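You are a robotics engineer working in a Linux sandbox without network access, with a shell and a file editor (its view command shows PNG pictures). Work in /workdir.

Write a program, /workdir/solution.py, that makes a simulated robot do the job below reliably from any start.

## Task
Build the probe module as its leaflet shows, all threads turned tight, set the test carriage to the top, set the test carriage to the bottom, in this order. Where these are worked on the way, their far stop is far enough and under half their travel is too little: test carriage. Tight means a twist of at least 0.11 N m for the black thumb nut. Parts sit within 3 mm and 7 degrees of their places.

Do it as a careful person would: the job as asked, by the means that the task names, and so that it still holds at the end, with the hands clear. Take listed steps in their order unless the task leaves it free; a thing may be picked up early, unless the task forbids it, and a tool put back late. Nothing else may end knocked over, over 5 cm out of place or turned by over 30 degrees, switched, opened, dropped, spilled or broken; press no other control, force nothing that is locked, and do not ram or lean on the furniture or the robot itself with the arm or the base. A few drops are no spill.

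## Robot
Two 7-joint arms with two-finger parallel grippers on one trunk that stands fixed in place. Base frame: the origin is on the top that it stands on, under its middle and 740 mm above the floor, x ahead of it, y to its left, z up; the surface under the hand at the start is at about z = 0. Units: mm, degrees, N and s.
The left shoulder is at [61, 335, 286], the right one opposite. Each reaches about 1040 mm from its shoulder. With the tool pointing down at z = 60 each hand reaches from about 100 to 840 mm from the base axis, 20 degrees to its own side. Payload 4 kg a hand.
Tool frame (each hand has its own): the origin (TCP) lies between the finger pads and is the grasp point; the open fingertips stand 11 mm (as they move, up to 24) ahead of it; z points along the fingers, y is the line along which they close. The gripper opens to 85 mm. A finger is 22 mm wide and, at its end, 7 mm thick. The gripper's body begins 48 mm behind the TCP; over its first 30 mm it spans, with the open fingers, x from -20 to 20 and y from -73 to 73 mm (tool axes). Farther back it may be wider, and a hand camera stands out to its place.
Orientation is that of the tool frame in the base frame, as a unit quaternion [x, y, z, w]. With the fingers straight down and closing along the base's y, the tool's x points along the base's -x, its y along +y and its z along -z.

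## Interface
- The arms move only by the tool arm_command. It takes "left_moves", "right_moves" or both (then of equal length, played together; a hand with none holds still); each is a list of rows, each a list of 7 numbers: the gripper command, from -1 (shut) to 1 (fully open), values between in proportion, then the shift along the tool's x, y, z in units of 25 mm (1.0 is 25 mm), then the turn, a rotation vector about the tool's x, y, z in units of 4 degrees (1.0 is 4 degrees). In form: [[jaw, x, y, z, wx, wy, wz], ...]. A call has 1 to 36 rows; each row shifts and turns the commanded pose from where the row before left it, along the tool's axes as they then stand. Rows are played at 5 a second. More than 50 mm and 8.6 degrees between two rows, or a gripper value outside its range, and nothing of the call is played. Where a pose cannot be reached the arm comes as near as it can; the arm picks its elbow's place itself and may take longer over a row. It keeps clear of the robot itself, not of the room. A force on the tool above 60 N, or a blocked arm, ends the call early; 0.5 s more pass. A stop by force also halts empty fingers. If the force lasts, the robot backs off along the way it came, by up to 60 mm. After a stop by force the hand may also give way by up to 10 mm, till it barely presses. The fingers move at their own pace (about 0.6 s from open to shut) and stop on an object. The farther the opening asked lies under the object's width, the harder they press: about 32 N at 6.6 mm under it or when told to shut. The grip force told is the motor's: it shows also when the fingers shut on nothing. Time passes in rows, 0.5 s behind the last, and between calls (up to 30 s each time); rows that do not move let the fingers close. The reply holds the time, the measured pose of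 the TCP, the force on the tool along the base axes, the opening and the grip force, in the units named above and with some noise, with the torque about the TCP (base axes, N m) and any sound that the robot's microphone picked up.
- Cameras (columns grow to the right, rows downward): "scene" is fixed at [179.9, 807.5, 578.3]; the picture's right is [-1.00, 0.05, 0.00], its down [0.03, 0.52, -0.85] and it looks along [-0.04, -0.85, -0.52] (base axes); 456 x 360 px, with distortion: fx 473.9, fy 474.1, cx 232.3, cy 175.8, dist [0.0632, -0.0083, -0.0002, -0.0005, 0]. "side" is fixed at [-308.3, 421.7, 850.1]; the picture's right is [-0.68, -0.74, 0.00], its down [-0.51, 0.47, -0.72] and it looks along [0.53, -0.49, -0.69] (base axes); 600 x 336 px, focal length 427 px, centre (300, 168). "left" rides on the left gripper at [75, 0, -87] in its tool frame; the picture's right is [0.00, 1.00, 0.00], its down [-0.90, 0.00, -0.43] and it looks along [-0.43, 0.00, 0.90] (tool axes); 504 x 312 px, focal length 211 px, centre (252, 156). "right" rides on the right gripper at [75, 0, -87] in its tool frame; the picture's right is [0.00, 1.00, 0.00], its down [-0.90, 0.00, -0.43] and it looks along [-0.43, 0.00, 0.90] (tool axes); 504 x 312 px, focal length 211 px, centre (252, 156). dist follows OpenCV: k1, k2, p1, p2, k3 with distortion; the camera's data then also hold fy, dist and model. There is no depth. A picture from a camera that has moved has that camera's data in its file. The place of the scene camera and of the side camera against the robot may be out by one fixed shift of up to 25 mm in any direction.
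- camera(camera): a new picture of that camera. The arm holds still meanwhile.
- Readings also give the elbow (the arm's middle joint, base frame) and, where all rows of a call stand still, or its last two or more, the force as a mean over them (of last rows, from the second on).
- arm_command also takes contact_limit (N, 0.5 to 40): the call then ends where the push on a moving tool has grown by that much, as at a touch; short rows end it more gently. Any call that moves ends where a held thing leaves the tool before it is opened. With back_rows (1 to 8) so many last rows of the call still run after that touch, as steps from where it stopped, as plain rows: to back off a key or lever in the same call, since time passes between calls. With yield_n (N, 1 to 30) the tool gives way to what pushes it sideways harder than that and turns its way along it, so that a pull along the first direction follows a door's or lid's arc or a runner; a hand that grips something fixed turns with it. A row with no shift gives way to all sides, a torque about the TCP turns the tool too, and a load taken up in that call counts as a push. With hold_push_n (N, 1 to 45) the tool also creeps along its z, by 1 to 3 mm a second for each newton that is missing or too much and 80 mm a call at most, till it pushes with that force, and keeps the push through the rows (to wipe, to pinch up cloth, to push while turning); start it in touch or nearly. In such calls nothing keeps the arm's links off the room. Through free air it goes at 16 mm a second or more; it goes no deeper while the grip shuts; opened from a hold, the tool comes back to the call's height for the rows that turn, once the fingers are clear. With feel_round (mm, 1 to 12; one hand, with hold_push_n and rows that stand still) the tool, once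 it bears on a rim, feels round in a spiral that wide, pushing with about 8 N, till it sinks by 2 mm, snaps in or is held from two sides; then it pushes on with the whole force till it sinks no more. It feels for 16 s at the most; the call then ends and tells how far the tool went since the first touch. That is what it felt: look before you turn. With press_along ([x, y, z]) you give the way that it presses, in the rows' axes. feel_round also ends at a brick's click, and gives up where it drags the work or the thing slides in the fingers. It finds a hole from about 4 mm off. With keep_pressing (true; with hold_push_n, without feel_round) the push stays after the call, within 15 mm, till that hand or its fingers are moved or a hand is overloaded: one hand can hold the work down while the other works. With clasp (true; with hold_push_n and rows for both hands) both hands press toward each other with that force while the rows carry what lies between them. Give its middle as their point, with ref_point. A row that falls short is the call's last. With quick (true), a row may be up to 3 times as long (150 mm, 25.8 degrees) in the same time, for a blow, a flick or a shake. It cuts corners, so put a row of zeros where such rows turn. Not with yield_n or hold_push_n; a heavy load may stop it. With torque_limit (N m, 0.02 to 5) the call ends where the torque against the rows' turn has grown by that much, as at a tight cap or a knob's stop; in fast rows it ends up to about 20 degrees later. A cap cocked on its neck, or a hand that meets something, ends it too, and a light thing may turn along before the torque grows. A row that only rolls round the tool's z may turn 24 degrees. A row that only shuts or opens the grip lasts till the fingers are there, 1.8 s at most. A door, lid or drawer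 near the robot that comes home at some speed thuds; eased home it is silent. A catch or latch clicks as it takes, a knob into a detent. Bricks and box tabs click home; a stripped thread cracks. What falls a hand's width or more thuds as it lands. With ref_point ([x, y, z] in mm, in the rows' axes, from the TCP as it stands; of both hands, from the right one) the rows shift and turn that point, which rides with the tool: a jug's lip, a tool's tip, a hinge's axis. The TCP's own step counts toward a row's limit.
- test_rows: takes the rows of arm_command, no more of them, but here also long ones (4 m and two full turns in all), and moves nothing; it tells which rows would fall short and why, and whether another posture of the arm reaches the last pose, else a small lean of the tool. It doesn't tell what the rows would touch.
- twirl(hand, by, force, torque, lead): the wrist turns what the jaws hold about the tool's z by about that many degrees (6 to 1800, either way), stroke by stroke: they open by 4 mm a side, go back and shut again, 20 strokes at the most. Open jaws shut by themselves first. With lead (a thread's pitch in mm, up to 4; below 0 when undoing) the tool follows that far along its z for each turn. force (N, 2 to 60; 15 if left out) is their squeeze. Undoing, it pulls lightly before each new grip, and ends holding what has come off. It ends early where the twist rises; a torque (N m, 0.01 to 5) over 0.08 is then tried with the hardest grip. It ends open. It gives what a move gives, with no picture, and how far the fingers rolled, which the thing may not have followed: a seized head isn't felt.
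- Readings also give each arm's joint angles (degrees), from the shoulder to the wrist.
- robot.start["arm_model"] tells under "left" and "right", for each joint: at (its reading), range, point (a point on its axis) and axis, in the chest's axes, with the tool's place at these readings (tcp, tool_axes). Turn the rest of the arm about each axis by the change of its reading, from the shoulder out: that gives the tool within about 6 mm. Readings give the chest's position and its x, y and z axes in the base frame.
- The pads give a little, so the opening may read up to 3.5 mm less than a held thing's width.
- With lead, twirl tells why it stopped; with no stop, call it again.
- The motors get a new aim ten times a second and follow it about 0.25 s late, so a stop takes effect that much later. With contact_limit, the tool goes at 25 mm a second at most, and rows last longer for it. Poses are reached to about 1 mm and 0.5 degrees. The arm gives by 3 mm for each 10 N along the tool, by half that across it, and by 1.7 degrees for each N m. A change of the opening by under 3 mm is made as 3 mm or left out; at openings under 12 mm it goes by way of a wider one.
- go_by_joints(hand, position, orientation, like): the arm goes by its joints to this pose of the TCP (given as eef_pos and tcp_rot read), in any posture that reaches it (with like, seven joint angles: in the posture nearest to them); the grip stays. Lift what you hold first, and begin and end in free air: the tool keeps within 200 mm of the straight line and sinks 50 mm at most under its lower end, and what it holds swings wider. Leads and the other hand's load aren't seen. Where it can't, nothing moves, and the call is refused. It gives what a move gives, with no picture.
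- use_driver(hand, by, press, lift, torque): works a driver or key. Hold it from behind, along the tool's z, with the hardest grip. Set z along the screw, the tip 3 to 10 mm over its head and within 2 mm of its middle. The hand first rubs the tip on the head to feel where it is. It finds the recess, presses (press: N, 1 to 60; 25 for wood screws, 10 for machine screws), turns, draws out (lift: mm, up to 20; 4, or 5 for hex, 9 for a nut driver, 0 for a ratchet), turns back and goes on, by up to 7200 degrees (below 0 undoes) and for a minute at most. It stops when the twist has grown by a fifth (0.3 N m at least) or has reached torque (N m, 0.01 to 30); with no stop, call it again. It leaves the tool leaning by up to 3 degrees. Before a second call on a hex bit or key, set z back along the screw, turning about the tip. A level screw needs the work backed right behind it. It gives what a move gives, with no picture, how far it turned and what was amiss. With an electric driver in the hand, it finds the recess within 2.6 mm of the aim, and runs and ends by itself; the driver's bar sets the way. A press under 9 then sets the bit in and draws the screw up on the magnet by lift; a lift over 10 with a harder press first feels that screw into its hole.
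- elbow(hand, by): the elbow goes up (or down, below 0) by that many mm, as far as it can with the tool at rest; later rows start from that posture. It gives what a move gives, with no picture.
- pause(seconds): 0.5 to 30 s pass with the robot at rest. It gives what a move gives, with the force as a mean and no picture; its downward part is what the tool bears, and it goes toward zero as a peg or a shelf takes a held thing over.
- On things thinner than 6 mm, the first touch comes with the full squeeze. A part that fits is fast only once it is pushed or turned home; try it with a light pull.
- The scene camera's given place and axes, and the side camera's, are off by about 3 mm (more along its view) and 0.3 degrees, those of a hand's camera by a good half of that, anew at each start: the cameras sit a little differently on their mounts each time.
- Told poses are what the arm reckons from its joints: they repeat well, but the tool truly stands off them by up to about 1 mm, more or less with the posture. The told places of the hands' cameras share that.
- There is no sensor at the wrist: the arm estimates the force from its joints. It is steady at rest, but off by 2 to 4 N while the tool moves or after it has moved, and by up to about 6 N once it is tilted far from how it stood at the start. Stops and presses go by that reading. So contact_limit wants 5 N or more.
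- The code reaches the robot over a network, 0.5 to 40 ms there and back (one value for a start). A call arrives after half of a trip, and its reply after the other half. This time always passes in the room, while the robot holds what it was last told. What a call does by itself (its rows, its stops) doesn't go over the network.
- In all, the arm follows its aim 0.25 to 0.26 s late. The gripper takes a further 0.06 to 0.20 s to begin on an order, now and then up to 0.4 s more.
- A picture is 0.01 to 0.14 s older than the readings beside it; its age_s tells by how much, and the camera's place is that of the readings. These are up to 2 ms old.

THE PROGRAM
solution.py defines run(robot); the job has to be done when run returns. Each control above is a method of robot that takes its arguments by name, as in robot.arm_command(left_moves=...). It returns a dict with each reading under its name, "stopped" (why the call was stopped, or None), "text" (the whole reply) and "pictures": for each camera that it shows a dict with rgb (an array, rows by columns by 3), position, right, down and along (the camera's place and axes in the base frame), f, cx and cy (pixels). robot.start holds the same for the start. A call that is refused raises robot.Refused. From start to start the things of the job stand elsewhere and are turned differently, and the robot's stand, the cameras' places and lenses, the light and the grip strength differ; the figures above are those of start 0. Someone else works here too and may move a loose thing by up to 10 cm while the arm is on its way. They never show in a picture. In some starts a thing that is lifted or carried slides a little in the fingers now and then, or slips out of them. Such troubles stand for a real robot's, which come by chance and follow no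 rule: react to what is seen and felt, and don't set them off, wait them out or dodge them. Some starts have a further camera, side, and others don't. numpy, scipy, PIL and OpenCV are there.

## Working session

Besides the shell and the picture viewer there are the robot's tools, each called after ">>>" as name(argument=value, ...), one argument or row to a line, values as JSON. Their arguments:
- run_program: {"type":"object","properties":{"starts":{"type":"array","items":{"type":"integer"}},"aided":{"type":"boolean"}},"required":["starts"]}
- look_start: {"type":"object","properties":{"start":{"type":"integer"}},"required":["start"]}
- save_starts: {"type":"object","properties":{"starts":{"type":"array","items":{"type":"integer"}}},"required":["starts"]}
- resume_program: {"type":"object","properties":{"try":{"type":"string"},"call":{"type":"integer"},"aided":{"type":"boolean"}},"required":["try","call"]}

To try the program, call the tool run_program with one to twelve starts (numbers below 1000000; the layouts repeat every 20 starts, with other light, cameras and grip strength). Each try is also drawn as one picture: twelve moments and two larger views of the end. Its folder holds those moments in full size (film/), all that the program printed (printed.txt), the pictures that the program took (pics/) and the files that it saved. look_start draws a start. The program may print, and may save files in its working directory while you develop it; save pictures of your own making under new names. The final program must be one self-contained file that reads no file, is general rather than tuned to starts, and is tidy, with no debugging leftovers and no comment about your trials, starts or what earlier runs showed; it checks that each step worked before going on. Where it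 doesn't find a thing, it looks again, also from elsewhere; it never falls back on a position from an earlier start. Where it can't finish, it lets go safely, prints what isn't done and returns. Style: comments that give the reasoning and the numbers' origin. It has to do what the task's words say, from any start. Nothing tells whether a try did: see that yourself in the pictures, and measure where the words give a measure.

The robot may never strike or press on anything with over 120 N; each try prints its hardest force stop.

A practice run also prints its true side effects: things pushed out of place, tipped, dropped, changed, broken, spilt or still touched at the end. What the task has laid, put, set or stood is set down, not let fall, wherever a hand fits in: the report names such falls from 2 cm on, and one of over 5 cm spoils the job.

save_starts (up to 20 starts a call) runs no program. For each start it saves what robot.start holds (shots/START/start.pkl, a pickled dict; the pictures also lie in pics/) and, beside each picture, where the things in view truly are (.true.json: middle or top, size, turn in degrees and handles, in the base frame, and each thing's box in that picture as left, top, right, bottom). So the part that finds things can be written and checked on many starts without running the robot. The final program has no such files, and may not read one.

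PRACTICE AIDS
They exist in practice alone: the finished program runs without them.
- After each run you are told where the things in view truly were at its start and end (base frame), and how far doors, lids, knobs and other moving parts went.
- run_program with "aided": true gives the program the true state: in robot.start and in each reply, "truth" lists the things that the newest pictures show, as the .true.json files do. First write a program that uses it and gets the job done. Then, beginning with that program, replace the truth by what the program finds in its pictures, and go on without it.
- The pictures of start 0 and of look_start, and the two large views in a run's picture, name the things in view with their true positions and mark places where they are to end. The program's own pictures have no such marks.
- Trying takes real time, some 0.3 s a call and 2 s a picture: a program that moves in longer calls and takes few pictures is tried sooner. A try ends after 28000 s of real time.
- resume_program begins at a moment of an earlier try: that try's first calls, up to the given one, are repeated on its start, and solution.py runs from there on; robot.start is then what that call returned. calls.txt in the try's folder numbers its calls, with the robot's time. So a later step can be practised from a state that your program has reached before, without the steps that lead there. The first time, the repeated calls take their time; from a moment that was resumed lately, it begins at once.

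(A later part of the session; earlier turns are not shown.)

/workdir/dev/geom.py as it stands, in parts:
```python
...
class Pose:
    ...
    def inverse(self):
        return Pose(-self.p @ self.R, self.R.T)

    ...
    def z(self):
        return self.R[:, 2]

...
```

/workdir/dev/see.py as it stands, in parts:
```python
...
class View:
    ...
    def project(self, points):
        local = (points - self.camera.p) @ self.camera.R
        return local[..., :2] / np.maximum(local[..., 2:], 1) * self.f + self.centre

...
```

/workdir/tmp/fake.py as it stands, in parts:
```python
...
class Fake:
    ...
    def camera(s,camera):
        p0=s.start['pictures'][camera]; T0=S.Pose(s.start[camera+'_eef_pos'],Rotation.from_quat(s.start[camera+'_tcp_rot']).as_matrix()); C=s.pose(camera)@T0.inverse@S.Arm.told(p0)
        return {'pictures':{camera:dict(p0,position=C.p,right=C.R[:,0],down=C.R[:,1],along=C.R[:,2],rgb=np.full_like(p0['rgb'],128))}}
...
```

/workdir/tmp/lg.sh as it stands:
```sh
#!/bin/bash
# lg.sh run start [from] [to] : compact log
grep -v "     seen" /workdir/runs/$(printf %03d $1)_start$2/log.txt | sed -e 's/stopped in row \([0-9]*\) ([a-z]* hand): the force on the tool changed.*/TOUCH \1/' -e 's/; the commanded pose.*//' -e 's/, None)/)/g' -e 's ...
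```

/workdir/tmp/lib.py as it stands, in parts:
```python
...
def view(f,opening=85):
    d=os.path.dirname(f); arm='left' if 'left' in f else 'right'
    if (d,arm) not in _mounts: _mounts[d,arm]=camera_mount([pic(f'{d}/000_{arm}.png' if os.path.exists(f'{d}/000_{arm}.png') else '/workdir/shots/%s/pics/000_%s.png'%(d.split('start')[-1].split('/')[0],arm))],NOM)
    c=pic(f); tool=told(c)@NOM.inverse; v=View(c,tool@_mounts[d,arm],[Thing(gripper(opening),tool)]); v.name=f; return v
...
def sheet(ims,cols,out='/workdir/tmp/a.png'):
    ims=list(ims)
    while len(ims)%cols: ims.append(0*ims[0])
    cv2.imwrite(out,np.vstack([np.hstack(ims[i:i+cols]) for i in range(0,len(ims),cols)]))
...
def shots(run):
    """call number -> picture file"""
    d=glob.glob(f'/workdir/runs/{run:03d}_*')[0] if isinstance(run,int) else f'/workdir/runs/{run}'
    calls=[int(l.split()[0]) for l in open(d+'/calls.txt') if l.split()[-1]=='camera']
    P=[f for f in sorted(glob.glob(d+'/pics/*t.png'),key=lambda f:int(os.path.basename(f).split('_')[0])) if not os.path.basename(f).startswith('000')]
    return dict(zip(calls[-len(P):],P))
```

```bash
cd /workdir; W=210 tmp/lg.sh 30 42 | head -150
```

```text
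0#0] STEP 13
84#34] big [(0.51, [245, 5, 0], -0.4), (0.08, [522, -1, 0], 177.9), (0, [522, 482, -0], -31.3)]
84#34] big [(0.57, [411, -253, 0], -5.9), (0.15, [520, 514, -0], -30.9), (0.56, [409, 520, 0], -0.8)]
84#34] big [(0.59, [409, 520, 0], -0.8), (0.15, [520, 514, -0], -30.9), (0.08, [554, 644, 0], -36.9)]
84#34] big [(0, [410, 520, 0], -0.9), (0.06, [562, 502, 0], -43.2), (0.23, [410, -255, -0], -6.1)]
84#34] STEP 12
84#34] PLAN guide bush [384.3 147.7 10. ] 0 0 0.69 right yaw 30 lean 0 open 36 cost 5.1 tipped None [56. 43. -0. 70. 0. 66. 154.] [([384, 149, 10], 0, -132.0)]
120#39] PLAN guide bush [382.8 148.7 10. ] 0 0 0.76 right yaw 30 lean 0 open 36 cost 4.2 tipped None [56. 43. -0. 70. 0. 66. 154.] [([384, 149, 10], 0, -132.0)]
123#41] near 0.78 [0.08 0.12 0.56 0.06 0.19] [0.82] [382.8 148.5 10. ] 0.0 -0.0 [([384, 149, 10], 0, -132.0)]
128#44] shut 21.6 21.6 [-0.7 -0.2 -0.4] [-1.7 0.2 1.6]
128#45] in hand 0.61 [0.1 0.1 0. ] -0.0 0.63 [-0.2 0. 0.9] 2.0 0.66 w 21.6 true [([-0.59, -0.55, 0.2 ], 0)]
128#45] grip [0.1 0.1 0. ]
132#48] in hand 0.19 [2.5 0.1 0. ] -0.0 0.72 [-0. -0. 3.4] -1.1 0.74 w 21.2 true [([0.02, -0.76, 3.55], 1)]
132#48] PLACE guide bush yaw 0 cost 10.5 [57. 21. 0. 106. -0. 53. 123.]
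136#52] in hand 0.16 [2.7 -0. 0. ] -0.0 0.57 [0.5 -0. 2.2] -1.7 0.63 w 21.2 true [([-0.28, -0.36, 3.03], 1)]
137#54] in hand 0.14 [2.7 0. 0. ] 0.0 0.53 [0. -0. 3.2] -1.4 0.6 w 21.2 true [([-0.84, -0.66, 3.45], 1)]
137#54] stand [-0.5 -0.1 0.2] [244.1 5.4 0.2] -0.11 0.72
138#56] > arm_command stopped in row 9 (right hand): the held thing left the tool
140#56] TROUBLE the guide bush slipped out of the fingers
141#57] back off [[219., 5., 143.], [219., 5., 168.]]
143#58] INSPECT [134. -4. 10.] right 0 0 0.3
147#62] INSPECT [210. 6. 0.] right -90 40 4.3
154#65] PLAN guide bush [230. -129.8 10.7] 90 111 0.36 none [([221, 9, 62], 39, -169.0)]
154#65] INSPECT [230. -130. 11.] right -60 0 1.7
161#68] INSPECT [210. 6. 0.] left 90 40 8.2
177#74] INSPECT [228. 139. 11.] left 60 0 1.6
184#78] INSPECT [231. 299. 10.] left 120 20 2.3
190#82] INSPECT [290. 5. 0.] left 90 40 3.9
198#87] INSPECT [167. 155. 11.] left 120 20 2.4
204#91] INSPECT [310. -160. 0.] left 120 0 0.8
209#95] INSPECT [138. -10. 10.] left 120 0 0.8
214#99] INSPECT [110. -160. 0.] left 120 0 0.5
219#103] INSPECT [132. -7. 10.] left 150 0 0.6
223#107] INSPECT [310. 10. 0.] left -120 40 3.8
231#112] INSPECT [110. 10. 0.] left 90 0 1.8
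239#117] INSPECT [310. -330. 0.] left 120 0 2.3
247#122] INSPECT [110. -330. 0.] left 180 20 2.6
254#126] INSPECT [510. -160. 0.] right 150 40 12.2
267#129] > go_by_joints stops so far: 1, the hardest at 85 N | stopped (right hand): the force on the tool passed its limit at 85 N (the readings are from after the stop)
273#129] TROUBLE the right arm was stopped: stopped (right hand): the force on the tool passed its limit at 85 N (the readings are from after the stop)
273#129] back off [[579., -238., 463.]]
273#130] > arm_command stops so far: 1, the hardest at 85 N
274#130] resync [-3.2 0.2 1.8]
274#131] > arm_command stops so far: 1, the hardest at 85 N
275#131] INSPECT [130. -5. 10.] right -30 0 1.9
275#132] > go_by_joints stops so far: 1, the hardest at 85 N
278#133] > go_by_joints stops so far: 1, the hardest at 85 N
280#134] > arm_command stops so far: 1, the hardest at 85 N
281#135] INSPECT [210. 6. 0.] right -90 40 9.5
281#136] > go_by_joints stops so far: 1, the hardest at 85 N
286#137] > arm_command stops so far: 1, the hardest at 85 N
287#138] PLAN guide bush [230.2 -129.9 11.1] 89 82 0.39 none [([221, 9, 62], 39, -169.0)]
287#138] INSPECT [230. -130. 11.] right 180 0 1.7
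287#139] > go_by_joints stops so far: 1, the hardest at 85 N
292#140] > arm_command stops so far: 1, the hardest at 85 N
293#141] INSPECT [135. -6. 10.] right -150 0 0.6
293#142] > go_by_joints stops so far: 1, the hardest at 85 N
297#143] > arm_command stops so far: 1, the hardest at 85 N
297#144] INSPECT [210. 6. 0.] right -30 40 11.4
297#145] > go_by_joints stops so far: 1, the hardest at 85 N
302#146] > go_by_joints stops so far: 1, the hardest at 85 N
303#147] > arm_command stops so far: 1, the hardest at 85 N
304#148] INSPECT [126. 2. 10.] right -120 0 1.4
304#149] > go_by_joints stops so far: 1, the hardest at 85 N
308#150] > go_by_joints stops so far: 1, the hardest at 85 N
311#151] > arm_command stops so far: 1, the hardest at 85 N
312#152] INSPECT [290. 5. 0.] right -90 40 4.7
312#153] > go_by_joints stops so far: 1, the hardest at 85 N
316#154] > go_by_joints stops so far: 1, the hardest at 85 N
318#155] > arm_command stops so far: 1, the hardest at 85 N
319#156] INSPECT [310. -160. 0.] right -60 0 1.7
319#157] > go_by_joints stops so far: 1, the hardest at 85 N
322#158] > go_by_joints stops so far: 1, the hardest at 85 N
324#159] > go_by_joints stops so far: 1, the hardest at 85 N
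326#160] > arm_command stops so far: 1, the hardest at 85 N
327#161] INSPECT [110. -160. 0.] right -90 20 3.0
327#162] > go_by_joints stops so far: 1, the hardest at 85 N
333#163] > arm_command stops so far: 1, the hardest at 85 N
334#164] INSPECT [310. 10. 0.] right -60 40 11.5
334#165] > go_by_joints stops so far: 1, the hardest at 85 N
338#166] > go_by_joints stops so far: 1, the hardest at 85 N
339#167] > arm_command stops so far: 1, the hardest at 85 N
340#168] INSPECT [227. -115. 11.] right -90 0 1.4
340#169] > go_by_joints stops so far: 1, the hardest at 85 N
344#170] > arm_command stops so far: 1, the hardest at 85 N
345#171] INSPECT [110. 10. 0.] right -60 0 0.7
345#172] > go_by_joints stops so far: 1, the hardest at 85 N
348#173] > arm_command stops so far: 1, the hardest at 85 N
349#174] INSPECT [310. -330. 0.] right -120 0 2.0
349#175] > go_by_joints stops so far: 1, the hardest at 85 N
353#176] > go_by_joints stops so far: 1, the hardest at 85 N
355#177] > arm_command stops so far: 1, the hardest at 85 N
356#178] INSPECT [110. -330. 0.] right -120 40 3.4
356#179] > go_by_joints stops so far: 1, the hardest at 85 N
361#180] > arm_command stops so far: 1, the hardest at 85 N
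362#181] INSPECT [510. -160. 0.] right 150 40 12.9
362#182] > go_by_joints stops so far: 1, the hardest at 85 N
366#183] > go_by_joints the right forearm leant on something, up to 70 N | stops so far: 2, the hardest at 85 N | stopped (right hand): the arm was blocked (forearm on something outside)
369#183] TROUBLE the right arm was stopped: stopped (right hand): the arm was blocked (forearm on something outside)
369#183] back off [[457., -131., 322.]]
369#184] > arm_command stops so far: 2, the hardest at 85 N
370#184] INSPECT [129. -2. 10.] right -90 0 1.6
370#185] > go_by_joints stops so far: 2, the hardest at 85 N
372#186] > go_by_joints stops so far: 2, the hardest at 85 N
375#187] > arm_command stops so far: 2, the hardest at 85 N
376#188] INSPECT [210. 6. 0.] right 120 40 11.9
376#189] > go_by_joints stops so far: 2, the hardest at 85 N
380#190] > arm_command stops so far: 2, the hardest at 85 N
381#191] INSPECT [130. -4. 10.] right 180 0 1.7
381#192] > go_by_joints stops so far: 2, the hardest at 85 N
386#193] > arm_command stops so far: 2, the hardest at 85 N
387#194] INSPECT [290. 5. 0.] right -90 40 11.5
387#195] > go_by_joints stops so far: 2, the hardest at 85 N
394#196] > arm_command stops so far: 2, the hardest at 85 N
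395#197] PLAN guide bush [166.5 -133.7 11. ] 88 88 0.33 right yaw -92 lean 13 open 36 cost 16.6 tipped 90 [70. 16. 0. 124. 5. 53. 15.] [([221, 9, 62], 39, -169.0)]
395#198] > arm_command stops so far: 2, the hardest at 85 N
400#199] > go_by_joints stops so far: 2, the hardest at 85 N
403#200] > go_by_joints stops so far: 2, the hardest at 85 N
404#201] > arm_command stops so far: 2, the hardest at 85 N
405#202] INSPECT [134. -3. 10.] right -120 20 1.7
405#203] > go_by_joints stops so far: 2, the hardest at 85 N
408#204] > go_by_joints stops so far: 2, the hardest at 85 N
409#205] > arm_command stops so far: 2, the hardest at 85 N
410#206] INSPECT [210. 6. 0.] right -120 40 12.4
410#207] > go_by_joints stops so far: 2, the hardest at 85 N
413#208] > go_by_joints stops so far: 2, the hardest at 85 N
415#209] > arm_command stops so far: 2, the hardest at 85 N
416#210] PLAN guide bush [156.7 -113.3 10.9] 89 55 0.52 left yaw 55 lean 1 open 36 cost 13.8 tipped 90 [79. 30. 0. 97. 1. 53. 45.] [([221, 9, 62], 39, -169.0)]
416#211] > go_by_joints stops so far: 2, the hardest at 85 N
420#212] > go_by_joints stops so far: 2, the hardest at 85 N
426#213] > arm_command stops so far: 2, the hardest at 85 N
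428#214] > go_by_joints stops so far: 2, the hardest at 85 N
431#215] > go_by_joints stops so far: 2, the hardest at 85 N
434#216] > arm_command stops so far: 2, the hardest at 85 N
435#217] INSPECT [131. -10. 10.] left 60 0 0.4
435#218] > go_by_joints stops so far: 2, the hardest at 85 N
437#219] > arm_command stops so far: 2, the hardest at 85 N
438#220] INSPECT [210. 6. 0.] left 90 40 9.3
438#221] > go_by_joints stops so far: 2, the hardest at 85 N
443#222] > arm_command stops so far: 2, the hardest at 85 N
444#223] PLAN guide bush [234.6 145. 11.2] 89 -93 0.43 left yaw 87 lean 14 open 36 cost 7.4 tipped 90 [60. 19. 0. 121. 9. 53. 27.] [([221, 9, 62], 39, -169.0)]
444#224] > arm_command stops so far: 2, the hardest at 85 N
447#225] > go_by_joints stops so far: 2, the hardest at 85 N
448#226] > go_by_joints stops so far: 2, the hardest at 85 N
451#227] > arm_command stops so far: 2, the hardest at 85 N
452#228] INSPECT [134. -14. 10.] left 90 0 0.5
452#229] > go_by_joints stops so far: 2, the hardest at 85 N
454#230] > arm_command stops so far: 2, the hardest at 85 N
456#231] INSPECT [210. 6. 0.] left 60 40 11.6
456#232] > go_by_joints stops so far: 2, the hardest at 85 N
```

View /workdir/runs/030_start42/film.png

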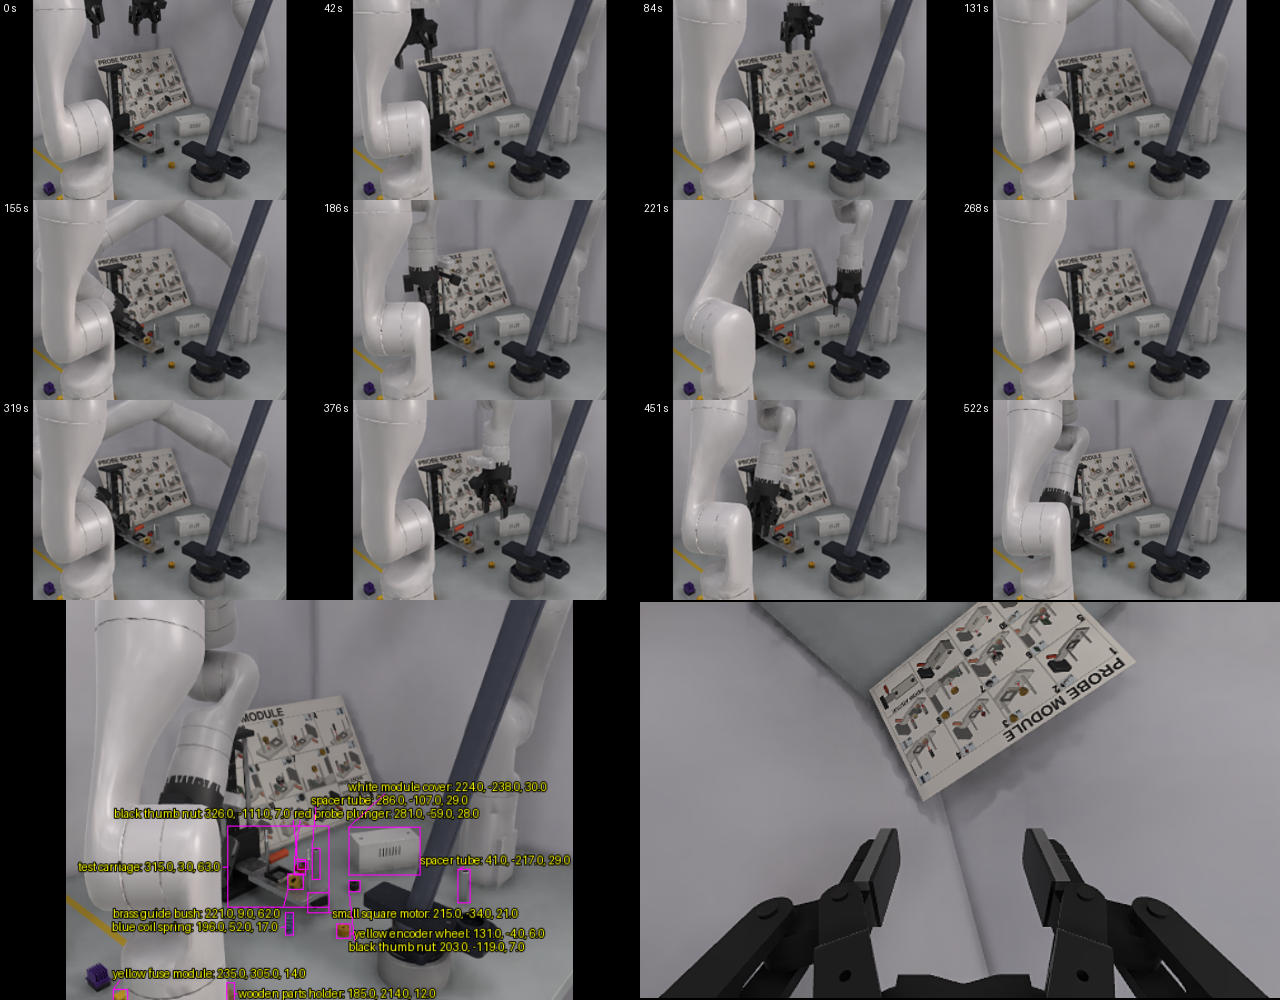

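```bash
cd /workdir && W=200 tmp/lg.sh 30 57 | grep -v "in hand\|seen\|stand\|ease\|stroke" | cut -c1-170 | head -120; grep -h "in hand" runs/030_start57/log.txt | sed 's/.*true//' | tr -d '\n' | cut -c1-2500; cat tmp/lib.py
```

```text
0#0] STEP 13
82#34] big [(0.51, [345, 55, 0], 0.2), (0, [583, 165, -0], -133.1), (0, [631, 334, -0], 77.0)]
82#34] big [(0.6, [536, -184, 0], 1.0), (0.4, [542, -396, 0], 1.5), (0.51, [510, 572, 0], -0.3)]
82#34] big [(0.51, [510, 572, 0], -0.3), (0.15, [666, 510, -0], -47.5), (0.19, [542, -184, 0], -1.1)]
82#34] big [(0.15, [683, 550, -0], -49.0), (0.19, [542, -184, 0], -1.1), (0.07, [540, -317, 0], -1.6)]
82#34] STEP 12
82#34] PLAN guide bush [418.8 -63.7 10. ] 0 0 0.66 right yaw -60 lean 0 open 36 cost 5.6 tipped None [36. 28. 0. 100. -0. 52. 84.] [([418, -64, 10], 0, -106.0)]
118#38] PLAN guide bush [418.9 -65.2 10. ] 0 0 0.66 right yaw -60 lean 0 open 36 cost 4.4 tipped None [36. 28. 0. 100. -0. 52. 84.] [([418, -64, 10], 0, -106.0)]
121#40] near 0.68 [0.05 0.11 0.54 0.06 0.15] [0.7] [418.8 -65.1 10. ] 0.0 0.0 [([418, -64, 10], 0, -106.0)]
127#43] shut 0.0 23.0 [0.1 -0. -0.2] [-0.4 -0.8 1.9]
130#45] INSPECT [419. -65. 10.] right -60 0 0.1
133#48] PLAN guide bush [393.3 -134.3 10. ] 0 0 0.72 right yaw -75 lean 0 open 36 cost 4.6 tipped None [30. 21. 0. 111. -0. 48. 75.] [([393, -133, 10], 0, -103.0)]
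138#52] PLAN guide bush [392.9 -134.5 10. ] 0 0 0.74 right yaw -75 lean 0 open 36 cost 4.5 tipped None [30. 21. 0. 111. -0. 48. 75.] [([393, -133, 10], 0, -103.0)]
141#54] near 0.71 [0.05 0.14 0.53 0.05 0.16] [0.69] [393. -134.4 10. ] 0.0 0.0 [([393, -133, 10], 0, -103.0)]
146#57] shut 22.0 27.9 [0. -0.2 0. ] [0.2 -0.5 1.3]
146#58] grip [1.3 0. -0. ]
149#61] PLACE guide bush yaw 0 cost 6.0 [50. 32. 0. 86. -0. 62. 130.]
157#69] > arm_command TOUCH 30
163#69] insert [-0.1 -0.1 0.1] [-0.1 -1.3 1.7]
165#70] press [-0.1 0. 0.1] [-1.9 -4.7 15.3]
173#77] CHECK guide bush [0. 0. -1.] 0.72 0.65 else [0.7 0. 5.5] 0.25 [-0.1 -0.5 -0. ] right -30 [321.3 55.1 55. ] [([321, 55, 55], 0, -27.0)]
173#77] STEP 11
173#77] PLAN plunger [242.3 217.3 33.2] 0 0 0.32 right yaw -30 lean 0 open 32 cost 3.7 tipped None [71. 42. -0. 68. 0. 71. 79.] [([241, 217, 34], 0, 78.0)]
176#80] PLAN plunger [242.3 217. 33.2] 0 0 0.58 right yaw -30 lean 0 open 32 cost 3.5 tipped None [71. 42. -0. 68. 0. 71. 79.] [([241, 217, 34], 0, 78.0)]
178#82] near 0.51 [0.09 0.05 0.16 0.11] [0.46] [242.4 216.8 33.2] 0.0 -0.0 [([241, 217, 34], 0, 78.0)]
183#85] shut 18.1 28.2 [0.3 0.4 0.2] [1. -0.8 0.5]
183#86] grip [-0.2 -0.1 0. ]
186#89] PLACE plunger yaw 0 cost 4.8 [50. 31. 0. 84. -0. 65. 130.]
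193#96] > arm_command TOUCH 34
200#96] insert [-0.1 -0.2 -0.4] [-0.2 -0.8 1.4]
202#97] press [0. 0.1 -0.4] [-0.8 -1.7 5.2]
210#104] CHECK plunger [0. 0. -1.] 0.53 0.53 else [-0.7 0. 4.5] 0.14 [0.2 -0.8 -0.1] right -30 [321.4 55.1 58.7] [([321, 55, 59], 0, 108.0)]
210#104] STEP 10
210#104] PLAN spring [366.7 -60.1 17. ] 0 0 0.69 right yaw -90 lean 0 open 26 cost 1.9 tipped None [41. 24. 0. 107. -0. 49. 49.] [([365, -58, 17], 0, 72.0)]
215#108] PLAN spring [364.8 -59.9 17. ] 0 0 0.66 right yaw -90 lean 0 open 26 cost 1.3 tipped None [41. 24. 0. 107. -0. 49. 49.] [([365, -58, 17], 0, 72.0)]
218#110] near 0.63 [0.07 0.07 0.07] [0.62] [364.9 -59.9 17. ] 0.0 0.0 [([365, -58, 17], 0, 72.0)]
223#113] shut 12.0 27.7 [0.2 -0.2 -0.4] [-0.5 -1.4 2.1]
223#114] grip [1.3 0. 0. ]
226#117] PLACE spring yaw 0 cost 2.7 [50. 33. 0. 86. -0. 61. 130.]
240#125] insert [0.4 -0.1 0.4] [-0.8 -1.2 7.5]
242#126] press [0.4 0. 0.4] [-0.5 -0.7 5.6]
249#133] CHECK spring [0. 0. -2.5] 0.53 0.52 else [0.7 0. 10. ] 0.12 [-0.1 -0.7 0. ] right -30 [321.5 55.1 91.7] [([322, 55, 92], 0, 163.0)]
249#133] STEP 9
249#133] PLAN sensor board [281.8 207. 20. ] 0 -27 0.48 right yaw -27 lean 0 open 50 cost 2.7 tipped None [67. 44. -0. 69. 0. 68. 86.] [([281, 207, 20], 0, -115.0)]
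252#136] PLAN sensor board [280.7 207.2 20. ] 0 -24 0.46 right yaw -24 lean 0 open 50 cost 2.5 tipped None [68. 44. -0. 69. 0. 68. 89.] [([281, 207, 20], 0, -115.0)]
254#138] near 0.41 [0. -0. 0.] [0.53] [281.7 206.8 20. ] 0.0 -27.2 [([281, 207, 20], 0, -115.0)]
260#141] shut 35.9 27.2 [-0.5 -0.1 -0.2] [-0.6 -0.4 2.8]
260#142] grip [-0.5 -0. -0. ]
264#145] PLACE sensor board yaw 0 cost 1.1 [50. 32. 0. 86. -0. 62. 130.]
269#152] > arm_command TOUCH 23
274#152] insert [-0.7 -0.2 8.9] [-0.2 0.9 2.1]
277#153] nudge [-0.4 0.2 8.8] [-0.9 -0.5 8. ]
277#154] > arm_command the right tool went since the first touch: [0.5, -0.1, -8.8] | stopped in row 3 (right hand): it sank and bears again, or is held from two sides
280#154] feel [0.4 0.4 0. ] [-0.4 -0.5 1.4]
283#157] press [0.5 0.5 -0.1] [-3.2 -4.9 16.6]
291#164] CHECK sensor board [0.7 0. -1. ] 0.54 0.39 else [-0.7 0. 3. ] 0.29 [0.2 -0.1 0.1] right 0 [342.6 55.1 75. ] [([342, 55, 75], 0, -90.0)]
291#164] STEP 8
291#164] PLAN motor [219.9 87.3 21. ] 0 35 0.53 right yaw 35 lean 0 open 41 cost 1.1 tipped None [69. 28. 0. 99. -0. 53. 147.] [([219, 89, 21], 0, 35.0)]
294#167] PLAN motor [219.3 89.8 21. ] 0 34 0.64 right yaw 34 lean 0 open 41 cost 0.4 tipped None [69. 28. 0. 99. -0. 53. 145.] [([219, 89, 21], 0, 35.0)]
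297#169] near 0.54 [0.06 0.09 0.07] [0.49] [219.5 89.6 21. ] 0.0 34.0 [([219, 89, 21], 0, 35.0)]
301#172] shut 27.9 27.8 [-0.4 -0.2 -0.4] [0.1 -1.6 1.4]
301#173] grip [0.1 0.1 -0. ]
305#176] PLACE motor yaw 0 cost 0.7 [56. 28. 0. 94. -0. 58. 124.]
317#184] insert [0.2 0.1 0.3] [-1.5 -2.1 5.5]
318#185] press [0.3 0.2 0.3] [-2.7 -3.5 11.2]
327#193] CHECK motor [0.7 0. 0. ] 0.51 0.49 else [0.7 0. 6. ] 0.28 [-0.4 -0.5 0. ] right -30 [367. 55. 75.9] [([366, 55, 76], 0, 0.0)]
327#193] STEP 7
327#193] INSPECT [310. 55. 0.] left 90 40 8.0
342#200] PLAN encoder wheel [391.8 56.9 5.7] 0 0 0.46 none [([390, 54, 6], 0, -59.0)]
342#200] INSPECT [392. 57. 6.] left -90 40 3.8
352#206] PLAN encoder wheel [391.6 53. 5.7] 0 0 0.53 none [([390, 54, 6], 0, -59.0)]
352#206] CARRIAGE (65,) left 90 10 [84. -67.7 66.2] 32 4.6 [48. 40. 0. 74. 7. 73. 39.]
371#218] shut 15.6 [0.3 -0.2 0.6] [3. -1.3 2. ]
376#220] moved 64.0 False [-1. -2.4 -0.7] 15.6
376#221] truth [([415, 53, 127], None, None, 63.9)]
381#228] truth [([415, 53, 127], None, None, 63.9)]
381#228] INSPECT [392. 53. 6.] left 90 20 1.2
384#232] PLAN encoder wheel [390.8 55.6 5.7] 0 0 0.73 left yaw 90 lean 55 open 35 cost 18.6 tipped 0 [-57. 72. -66. 125. 18. 22. 84.] [([390, 54, 6], 0, -59.0)]
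404#241] PLAN encoder wheel [390.4 56.3 5.7] 0 0 0.75 left yaw 90 lean 55 open 35 cost 15.3 tipped 0 [-57. 72. -66. 125. 18. 22. 84.] [([390, 54, 6], 0, -59.0)]
407#243] near 0.73 [0.07 0.18] [0.71] [390.4 55.9 5.7] 0.0 0.0 [([390, 54, 6], 0, -59.0)]
412#246] shut 20.7 27.3 [-0.2 0.1 0.1] [-1.8 -0.5 0.8]
412#247] grip [1.1 0. 0. ]
415#250] ASIDE [356. 141. 24.] 30 55 [-4. 54. -18. 91. -19. 81. 148.]
423#255] ASIDE [356. 141. 24.] 30 55 [-4. 54. -18. 91. -19. 81. 148.]
425#257] > arm_command TOUCH 8
427#257] down [0.3 -0.2 1.9] [-1.4 -1.5 1.2]
432#261] CARRIAGE (0,) left 90 10 [84. -67.7 66.2] 32 5.4 [48. 37. 0. 68. 7. 83. 40.]
448#272] shut 16.0 [0.3 -0.2 0.1] [-2.2 -1.5 3.9]
454#274] moved 0.8 False [-2.2 0.6 11.2] 16.0
454#275] truth [([415, 53, 63], None, None, -0.0)]
461#283] truth [([415, 53, 63], None, None, -0.0)]
461#283] PLAN encoder wheel [345.2 134.9 5.8] 0 -60 0.52 left yaw 105 lean 0 open 35 cost 2.7 tipped None [34. 18. 0. 119. -0. 43. 41.] [([344, 134, 6], 0, -119.0)]
467#288] PLAN encoder wheel [344.5 135.2 5.8] 0 0 0.67 left yaw 105 lean 0 open 35 cost 1.6 tipped None [34. 18. 0. 119. -0. 43. 41.] [([344, 134, 6], 0, -119.0)]
469#290] near 0.66 [0.05 0.15] [0.65] [344.5 135.2 5.8] 0.0 0.0 [([344, 134, 6], 0, -119.0)]
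474#293] shut 20.3 27.1 [-0.3 0.6 -0.3] [-0.5 -1.8 2.4]
474#294] grip [0.4 0. 0. ]
477#297] PLACE encoder wheel yaw 0 cost 3.4 [47. 19. 0. 111. -0. 50. 133.]
486#305] > arm_command TOUCH 22
491#305] insert [-0. 0.2 0.9] [-0.3 -0.8 3.3]
493#306] press [0.3 -0. 0.6] [-2.5 1.6 15.5]
505#317] touch [-0.1 -0.3 0.5] [-1.6 -1. 8.1]
505#318] > arm_command heard: snap
508#318] pressed [0.1 -0.2 -0.6] [-5.8 2.3 27.3]
516#326] CHECK encoder wheel [-0.7 0. 0.5] 0.71 0.7 else [0. 0. 12.] 0.2 [-0.3 0.4 -0.2] left 30 [366.9 55.1 94.3] [([366, 55, 94], 0, 135.0)]
516#326] STEP 6
516#326] PLAN spacer tube [357.8 -96.8 29. ] 0 0 0.47 left yaw 15 lean 0 open 29 cost 1.4 tipped None [55. 35. -0. 82. 0. 63. 110.] [([358, -96, 29], 0, -55.0)]
519#330] PLAN spacer tube [358.5 -95.1 29. ] 0 0 0.62 left yaw 15 lean 0 open 29 cost 1.2 tipped None [55. 35. -0. 82. 0. 63. 110.] [([358, -96, 29], 0, -55.0)]
521#332] near 0.61 [0.06] [0.62] [358.5 -95.5 29. ] 0.0 -0.0 [([358, -96, 29], 0, -55.0)]
526#335] shut 14.8 27.8 [-0.3 0.2 0.1] [0.5 -1.4 2.2]
526#336] grip [-0.3 -0. 0. ]
530#339] PLACE spacer tube yaw 0 cost 2.6 [47. 16. 0. 108. -0. 56. 133.]
542#347] insert [-0.5 -0.3 -0.3] [-0.9 -1.5 6.6]
544#348] press [-0.5 -0.2 -0.3] [-0.3 -1.9 4.7]
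555#357] CHECK spacer tube [-0.7 0. -0.5] 0.54 0.46 else [0. 0. 3.] 0.11 [-0.9 0.6 0.1] left 30 [395.6 55.4 84.4] [([394, 55, 84], 0, -70.0)]
555#357] STEP 5
555#357] PLAN spacer tube [289.3 -295. 29. ] 0 0 0.44 left yaw 0 lean 0 open 29 cost 1.4 tipped None [70. 57. -0. 38. 0. 85. 110.] [([289, -295, 29], 0, -143.0)]
559#361] PLAN spacer tube [289.7 -295.1 29. ] 0 0 0.63 left yaw 0 lean 0 open 29 cost 0.8 tipped None [70. 57. -0. 38. 0. 85. 110.] [([289, -295, 29], 0, -143.0)]
561#363] near 0.61 [0.04] [0.6] [289.5 -295.3 29. ] 0.0 -0.0 [([289, -295, 29], 0, -143.0)]
566#366] shut 14.8 27.5 [0.2 0.2 -0.2] [-1.3 -0.9 1.8]
566#367] grip [-0.7 0. -0. ]
 [(array([ 2.19,  0.67, -0.03]), 0)] [(array([ 0.93, -0.09, -0.13]), 0)] [(array([ 0.43, -0.07,  0.08]), 0)] [(array([-0.26,  0.07,  0.09]), 0)] [(array([ 0.69, -0.14, -0.58]), 1)] [(array([ 1.5 ,  0.06, -1.  ]), 1)] [(array([ 1.1 , -0.46, -0.7 ]), 1)] [(array([ 0.5 , -0.45, -0.8 ]), 1)] [(array([ 2.76, -0.03,  0.16]), 0)] [(array([ 1.37, -0.49,  0.49]), 0)] [(array([0.62, 0.31, 0.45]), 0)] [(array([ 0.55, -0.08, -0.31]), 0)] [(array([0.81, 0.22, 0.12]), 0)] [(array([ 2.29, -0.35, -0.38]), 0)] [(array([ 1.71, -0.08,  0.51]), 0)] [(array([1.82, 0.2 , 0.52]), 0)] [(array([ 1.33, -0.15,  0.09]), 0)] [(array([ 0.81, -0.62, -0.25]), 0)] [(array([ 0.68,  0.1 , -0.25]), 0)] [(array([ 1.55, -0.26, -0.3 ]), 0)] [(array([1.55, 0.71, 1.58]), 0)] [(array([0.  , 0.59, 1.18]), 0)] [(array([-0.73,  0.01,  1.75]), 0)] [(array([ 1.1 ,  1.14, -0.1 ]), 0)] [(array([ 0.55,  0.31, -0.04]), 0)] [(array([ 1.11, -0.15,  0.24]), 0)] [(array([ 1.37, -0.18,  0.18]), 0)] [(array([ 1.14,  0.44, -0.07]), 1)] [(array([ 0.58, -0.31,  0.05]), 1)] [(array([ 0.22, -0.52,  0.15]), 0)] [(array([ 1.07, -0.73, -0.61]), 0)] [(array([ 0.35, -0.26,  0.12]), 0)] [(array([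 0.73,  0.06, -0.03]), 0)] [(array([ 1.29, -0.68,  0.18]), 0)] [(array([ 0.98, -0.35, -0.05]), 0)] [(array([ 0.44, -0.39,  0.21]), 0)] [(array([ 0.26, -0.44,  0.63]), 0)] [(array([ 0.81, -0.57,  0.42]), 0)] [(array([ 0.46, -0.47,  0.79]), 0)] [(array([ 0.87,  0.37, -0.23]), 0)] [(array([ 1.27, -0.26,  0.06]), 0)] [(array([ 1.18, -0.47, -0.33]), 0)] [(array([ 1.22, -0.31, -0.79]), 0)] [(array([ 0.55,  0.71, -0.08]), 1)] [(array([0.97, 0.45, 0.  ]), 1)] [(array([ 1.52, -0.05, -0.01]), 1)] [(array([ 1.3 , -0.41, -0.13]), 1)]
import sys,json,glob,pickle,time,os
for _m in ('head','geom','chain','models','see','find'):
    if os.path.exists(f'/workdir/dev/{_m}.py'): exec(compile(open(f'/workdir/dev/{_m}.py').read(),_m+'.py','exec'))
def note(*a): pass
np.set_printoptions(precision=2,suppress=True,linewidth=170)
_a=np.radians(25.5)
NOM=Pose([75,0,-87.3],np.array([[0,1,0],[-np.cos(_a),0,-np.sin(_a)],[-np.sin(_a),0,np.cos(_a)]]).T)
def pic(f):
    c=json.load(open(f[:-4]+'.json')); c['rgb']=cv2.imread(f)[...,::-1]; return c
def told(c): return Pose(c['position'],Rotation.from_matrix(np.array([c['right'],c['down'],c['along']]).T).as_matrix())
_mounts={}
def view(f,opening=85):
    d=os.path.dirname(f); arm='left' if 'left' in f else 'right'
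    if (d,arm) not in _mounts: _mounts[d,arm]=camera_mount([pic(f'{d}/000_{arm}.png' if os.path.exists(f'{d}/000_{arm}.png') else '/workdir/shots/%s/pics/000_%s.png'%(d.split('start')[-1].split('/')[0],arm))],NOM)
    c=pic(f); tool=told(c)@NOM.inverse; v=View(c,tool@_mounts[d,arm],[Thing(gripper(opening),tool)]); v.name=f; return v
def overlay(v,things,s=2,crop=None,size=None,occl=True):
    E=[v.outline(t,[o for o in things if o is not t] if occl else []) for t in things]
    if crop is None: M=np.array([[s,0,s/2-.5],[0,s,s/2-.5]],float); sz=(504*s,312*s)
    else:
        c=v.project(crop.middle); h=np.abs(v.project(crop.pose@crop.shape.skin)-c).max()+8; s=size/2/h; M=np.array([[s,0,size/2-s*c[0]],[0,s,size/2-s*c[1]]]); sz=(size,size)
    im=cv2.warpAffine((255*(v.rgb[...,::-1]/255.)**.75).astype(np.uint8),M,sz,flags=cv2.INTER_CUBIC)
    for e in E:
        if not len(e.points): continue
        a=v.agreement(e,np.zeros((1,3)))[0]
        for p,w in zip(e.pixels,a): cv2.circle(im,tuple((M[:,:2]@p+M[:,2]).round().astype(int).tolist()),1,(0,220,0) if w>.4 else (0,0,255),-1)
    return im
def sheet(ims,cols,out='/workdir/tmp/a.png'):
    ims=list(ims)
    while len(ims)%cols: ims.append(0*ims[0])
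    cv2.imwrite(out,np.vstack([np.hstack(ims[i:i+cols]) for i in range(0,len(ims),cols)]))
from t15 import truth
NAMES={'brass guide bush':BUSH,'red probe plunger':PLUNGER,'blue coil spring':SPRING,'green sensor board':BOARD,'small square motor':MOTOR,'spacer tube':TUBE,'white module cover':COVER,'yellow encoder wheel':WHEEL,'black thumb nut':NUT}
def world(n):
    T=truth(n); get=lambda k:[t for t in T if t['name']==k]
    c=get('test carriage')[0]['centre']; S=Pose([round((c[0]-69.7)/5)*5,c[1]+2,0]); l=get('probe module leaflet')[0]
    W=dict(S=S,leaflet=Pose([*l['centre'][:2],0],turn(UP,l['yaw']+90.))@Pose([-96.5,0,0]),parts=[])
    for k,K in NAMES.items():
        for t in get(k):
            p=Part(K,Pose([*t['centre'][:2],max(0,t['foot_top_z'][0]) if t.get('tilt',0)<5 and 'foot_top_z' in t else 0],turn(UP,t['yaw']+(90. if K in(COVER,BOARD) else 0.)))); p.t=t; W['parts'].append(p)
    W['holder']=[p for p in W['parts'] if p.kind is BOARD][0].pose
    W['fixed']=[Thing(CARRIAGE,S),Thing(COLUMN,S),Thing(MAST,Pose()),Thing(LEAFLET,W['leaflet']),Thing(HOLDER.shape,W['holder'])]+[Thing(ARM_FOOT,Pose([61,y,286])) for y in(335,-335)]
    return W
def survey(n):
    d=glob.glob(f'/workdir/runs/01[89]_start{n}/pics')[0]
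    return [view(f) for f in sorted(glob.glob(d+'/*t.png'))]
def shots(run):
    """call number -> picture file"""
    d=glob.glob(f'/workdir/runs/{run:03d}_*')[0] if isinstance(run,int) else f'/workdir/runs/{run}'
    calls=[int(l.split()[0]) for l in open(d+'/calls.txt') if l.split()[-1]=='camera']
    P=[f for f in sorted(glob.glob(d+'/pics/*t.png'),key=lambda f:int(os.path.basename(f).split('_')[0])) if not os.path.basename(f).startswith('000')]
    return dict(zip(calls[-len(P):],P))
```

```bash
cd /workdir/tmp && cat > t74.py <<'E'
from lib import *
def grid(v):
    im=cv2.resize((255*(v.rgb[...,::-1]/255.)**.75).astype(np.uint8),None,fx=1.5,fy=1.5,interpolation=cv2.INTER_CUBIC)
    for x in range(400,1101,100):
        for y in range(-700,801,100):
            p=np.array([x,y,0.]); 
            if (v.camera.inverse@p)[2]>20:
                q=(v.project(p)*1.5).round().astype(int).tolist(); cv2.circle(im,q,2,(0,0,255),-1); cv2.putText(im,f'{x//100},{y//100}',q,0,.35,(255,0,0))
    return im
ims=[]
for run in ('030_start42','030_start57'):
    P=shots(run); V=[view(P[c]) for c in sorted(P) if c<35]
    V.sort(key=lambda v:-(v.camera.p+v.camera.z*(-v.camera.p[2]/v.camera.z[2]))[0]); ims+=[grid(v) for v in V[:3]]
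sheet(ims,2)
E
export OMP_NUM_THREADS=1 OPENBLAS_NUM_THREADS=1; python t74.py
```

```text
(no output)
```

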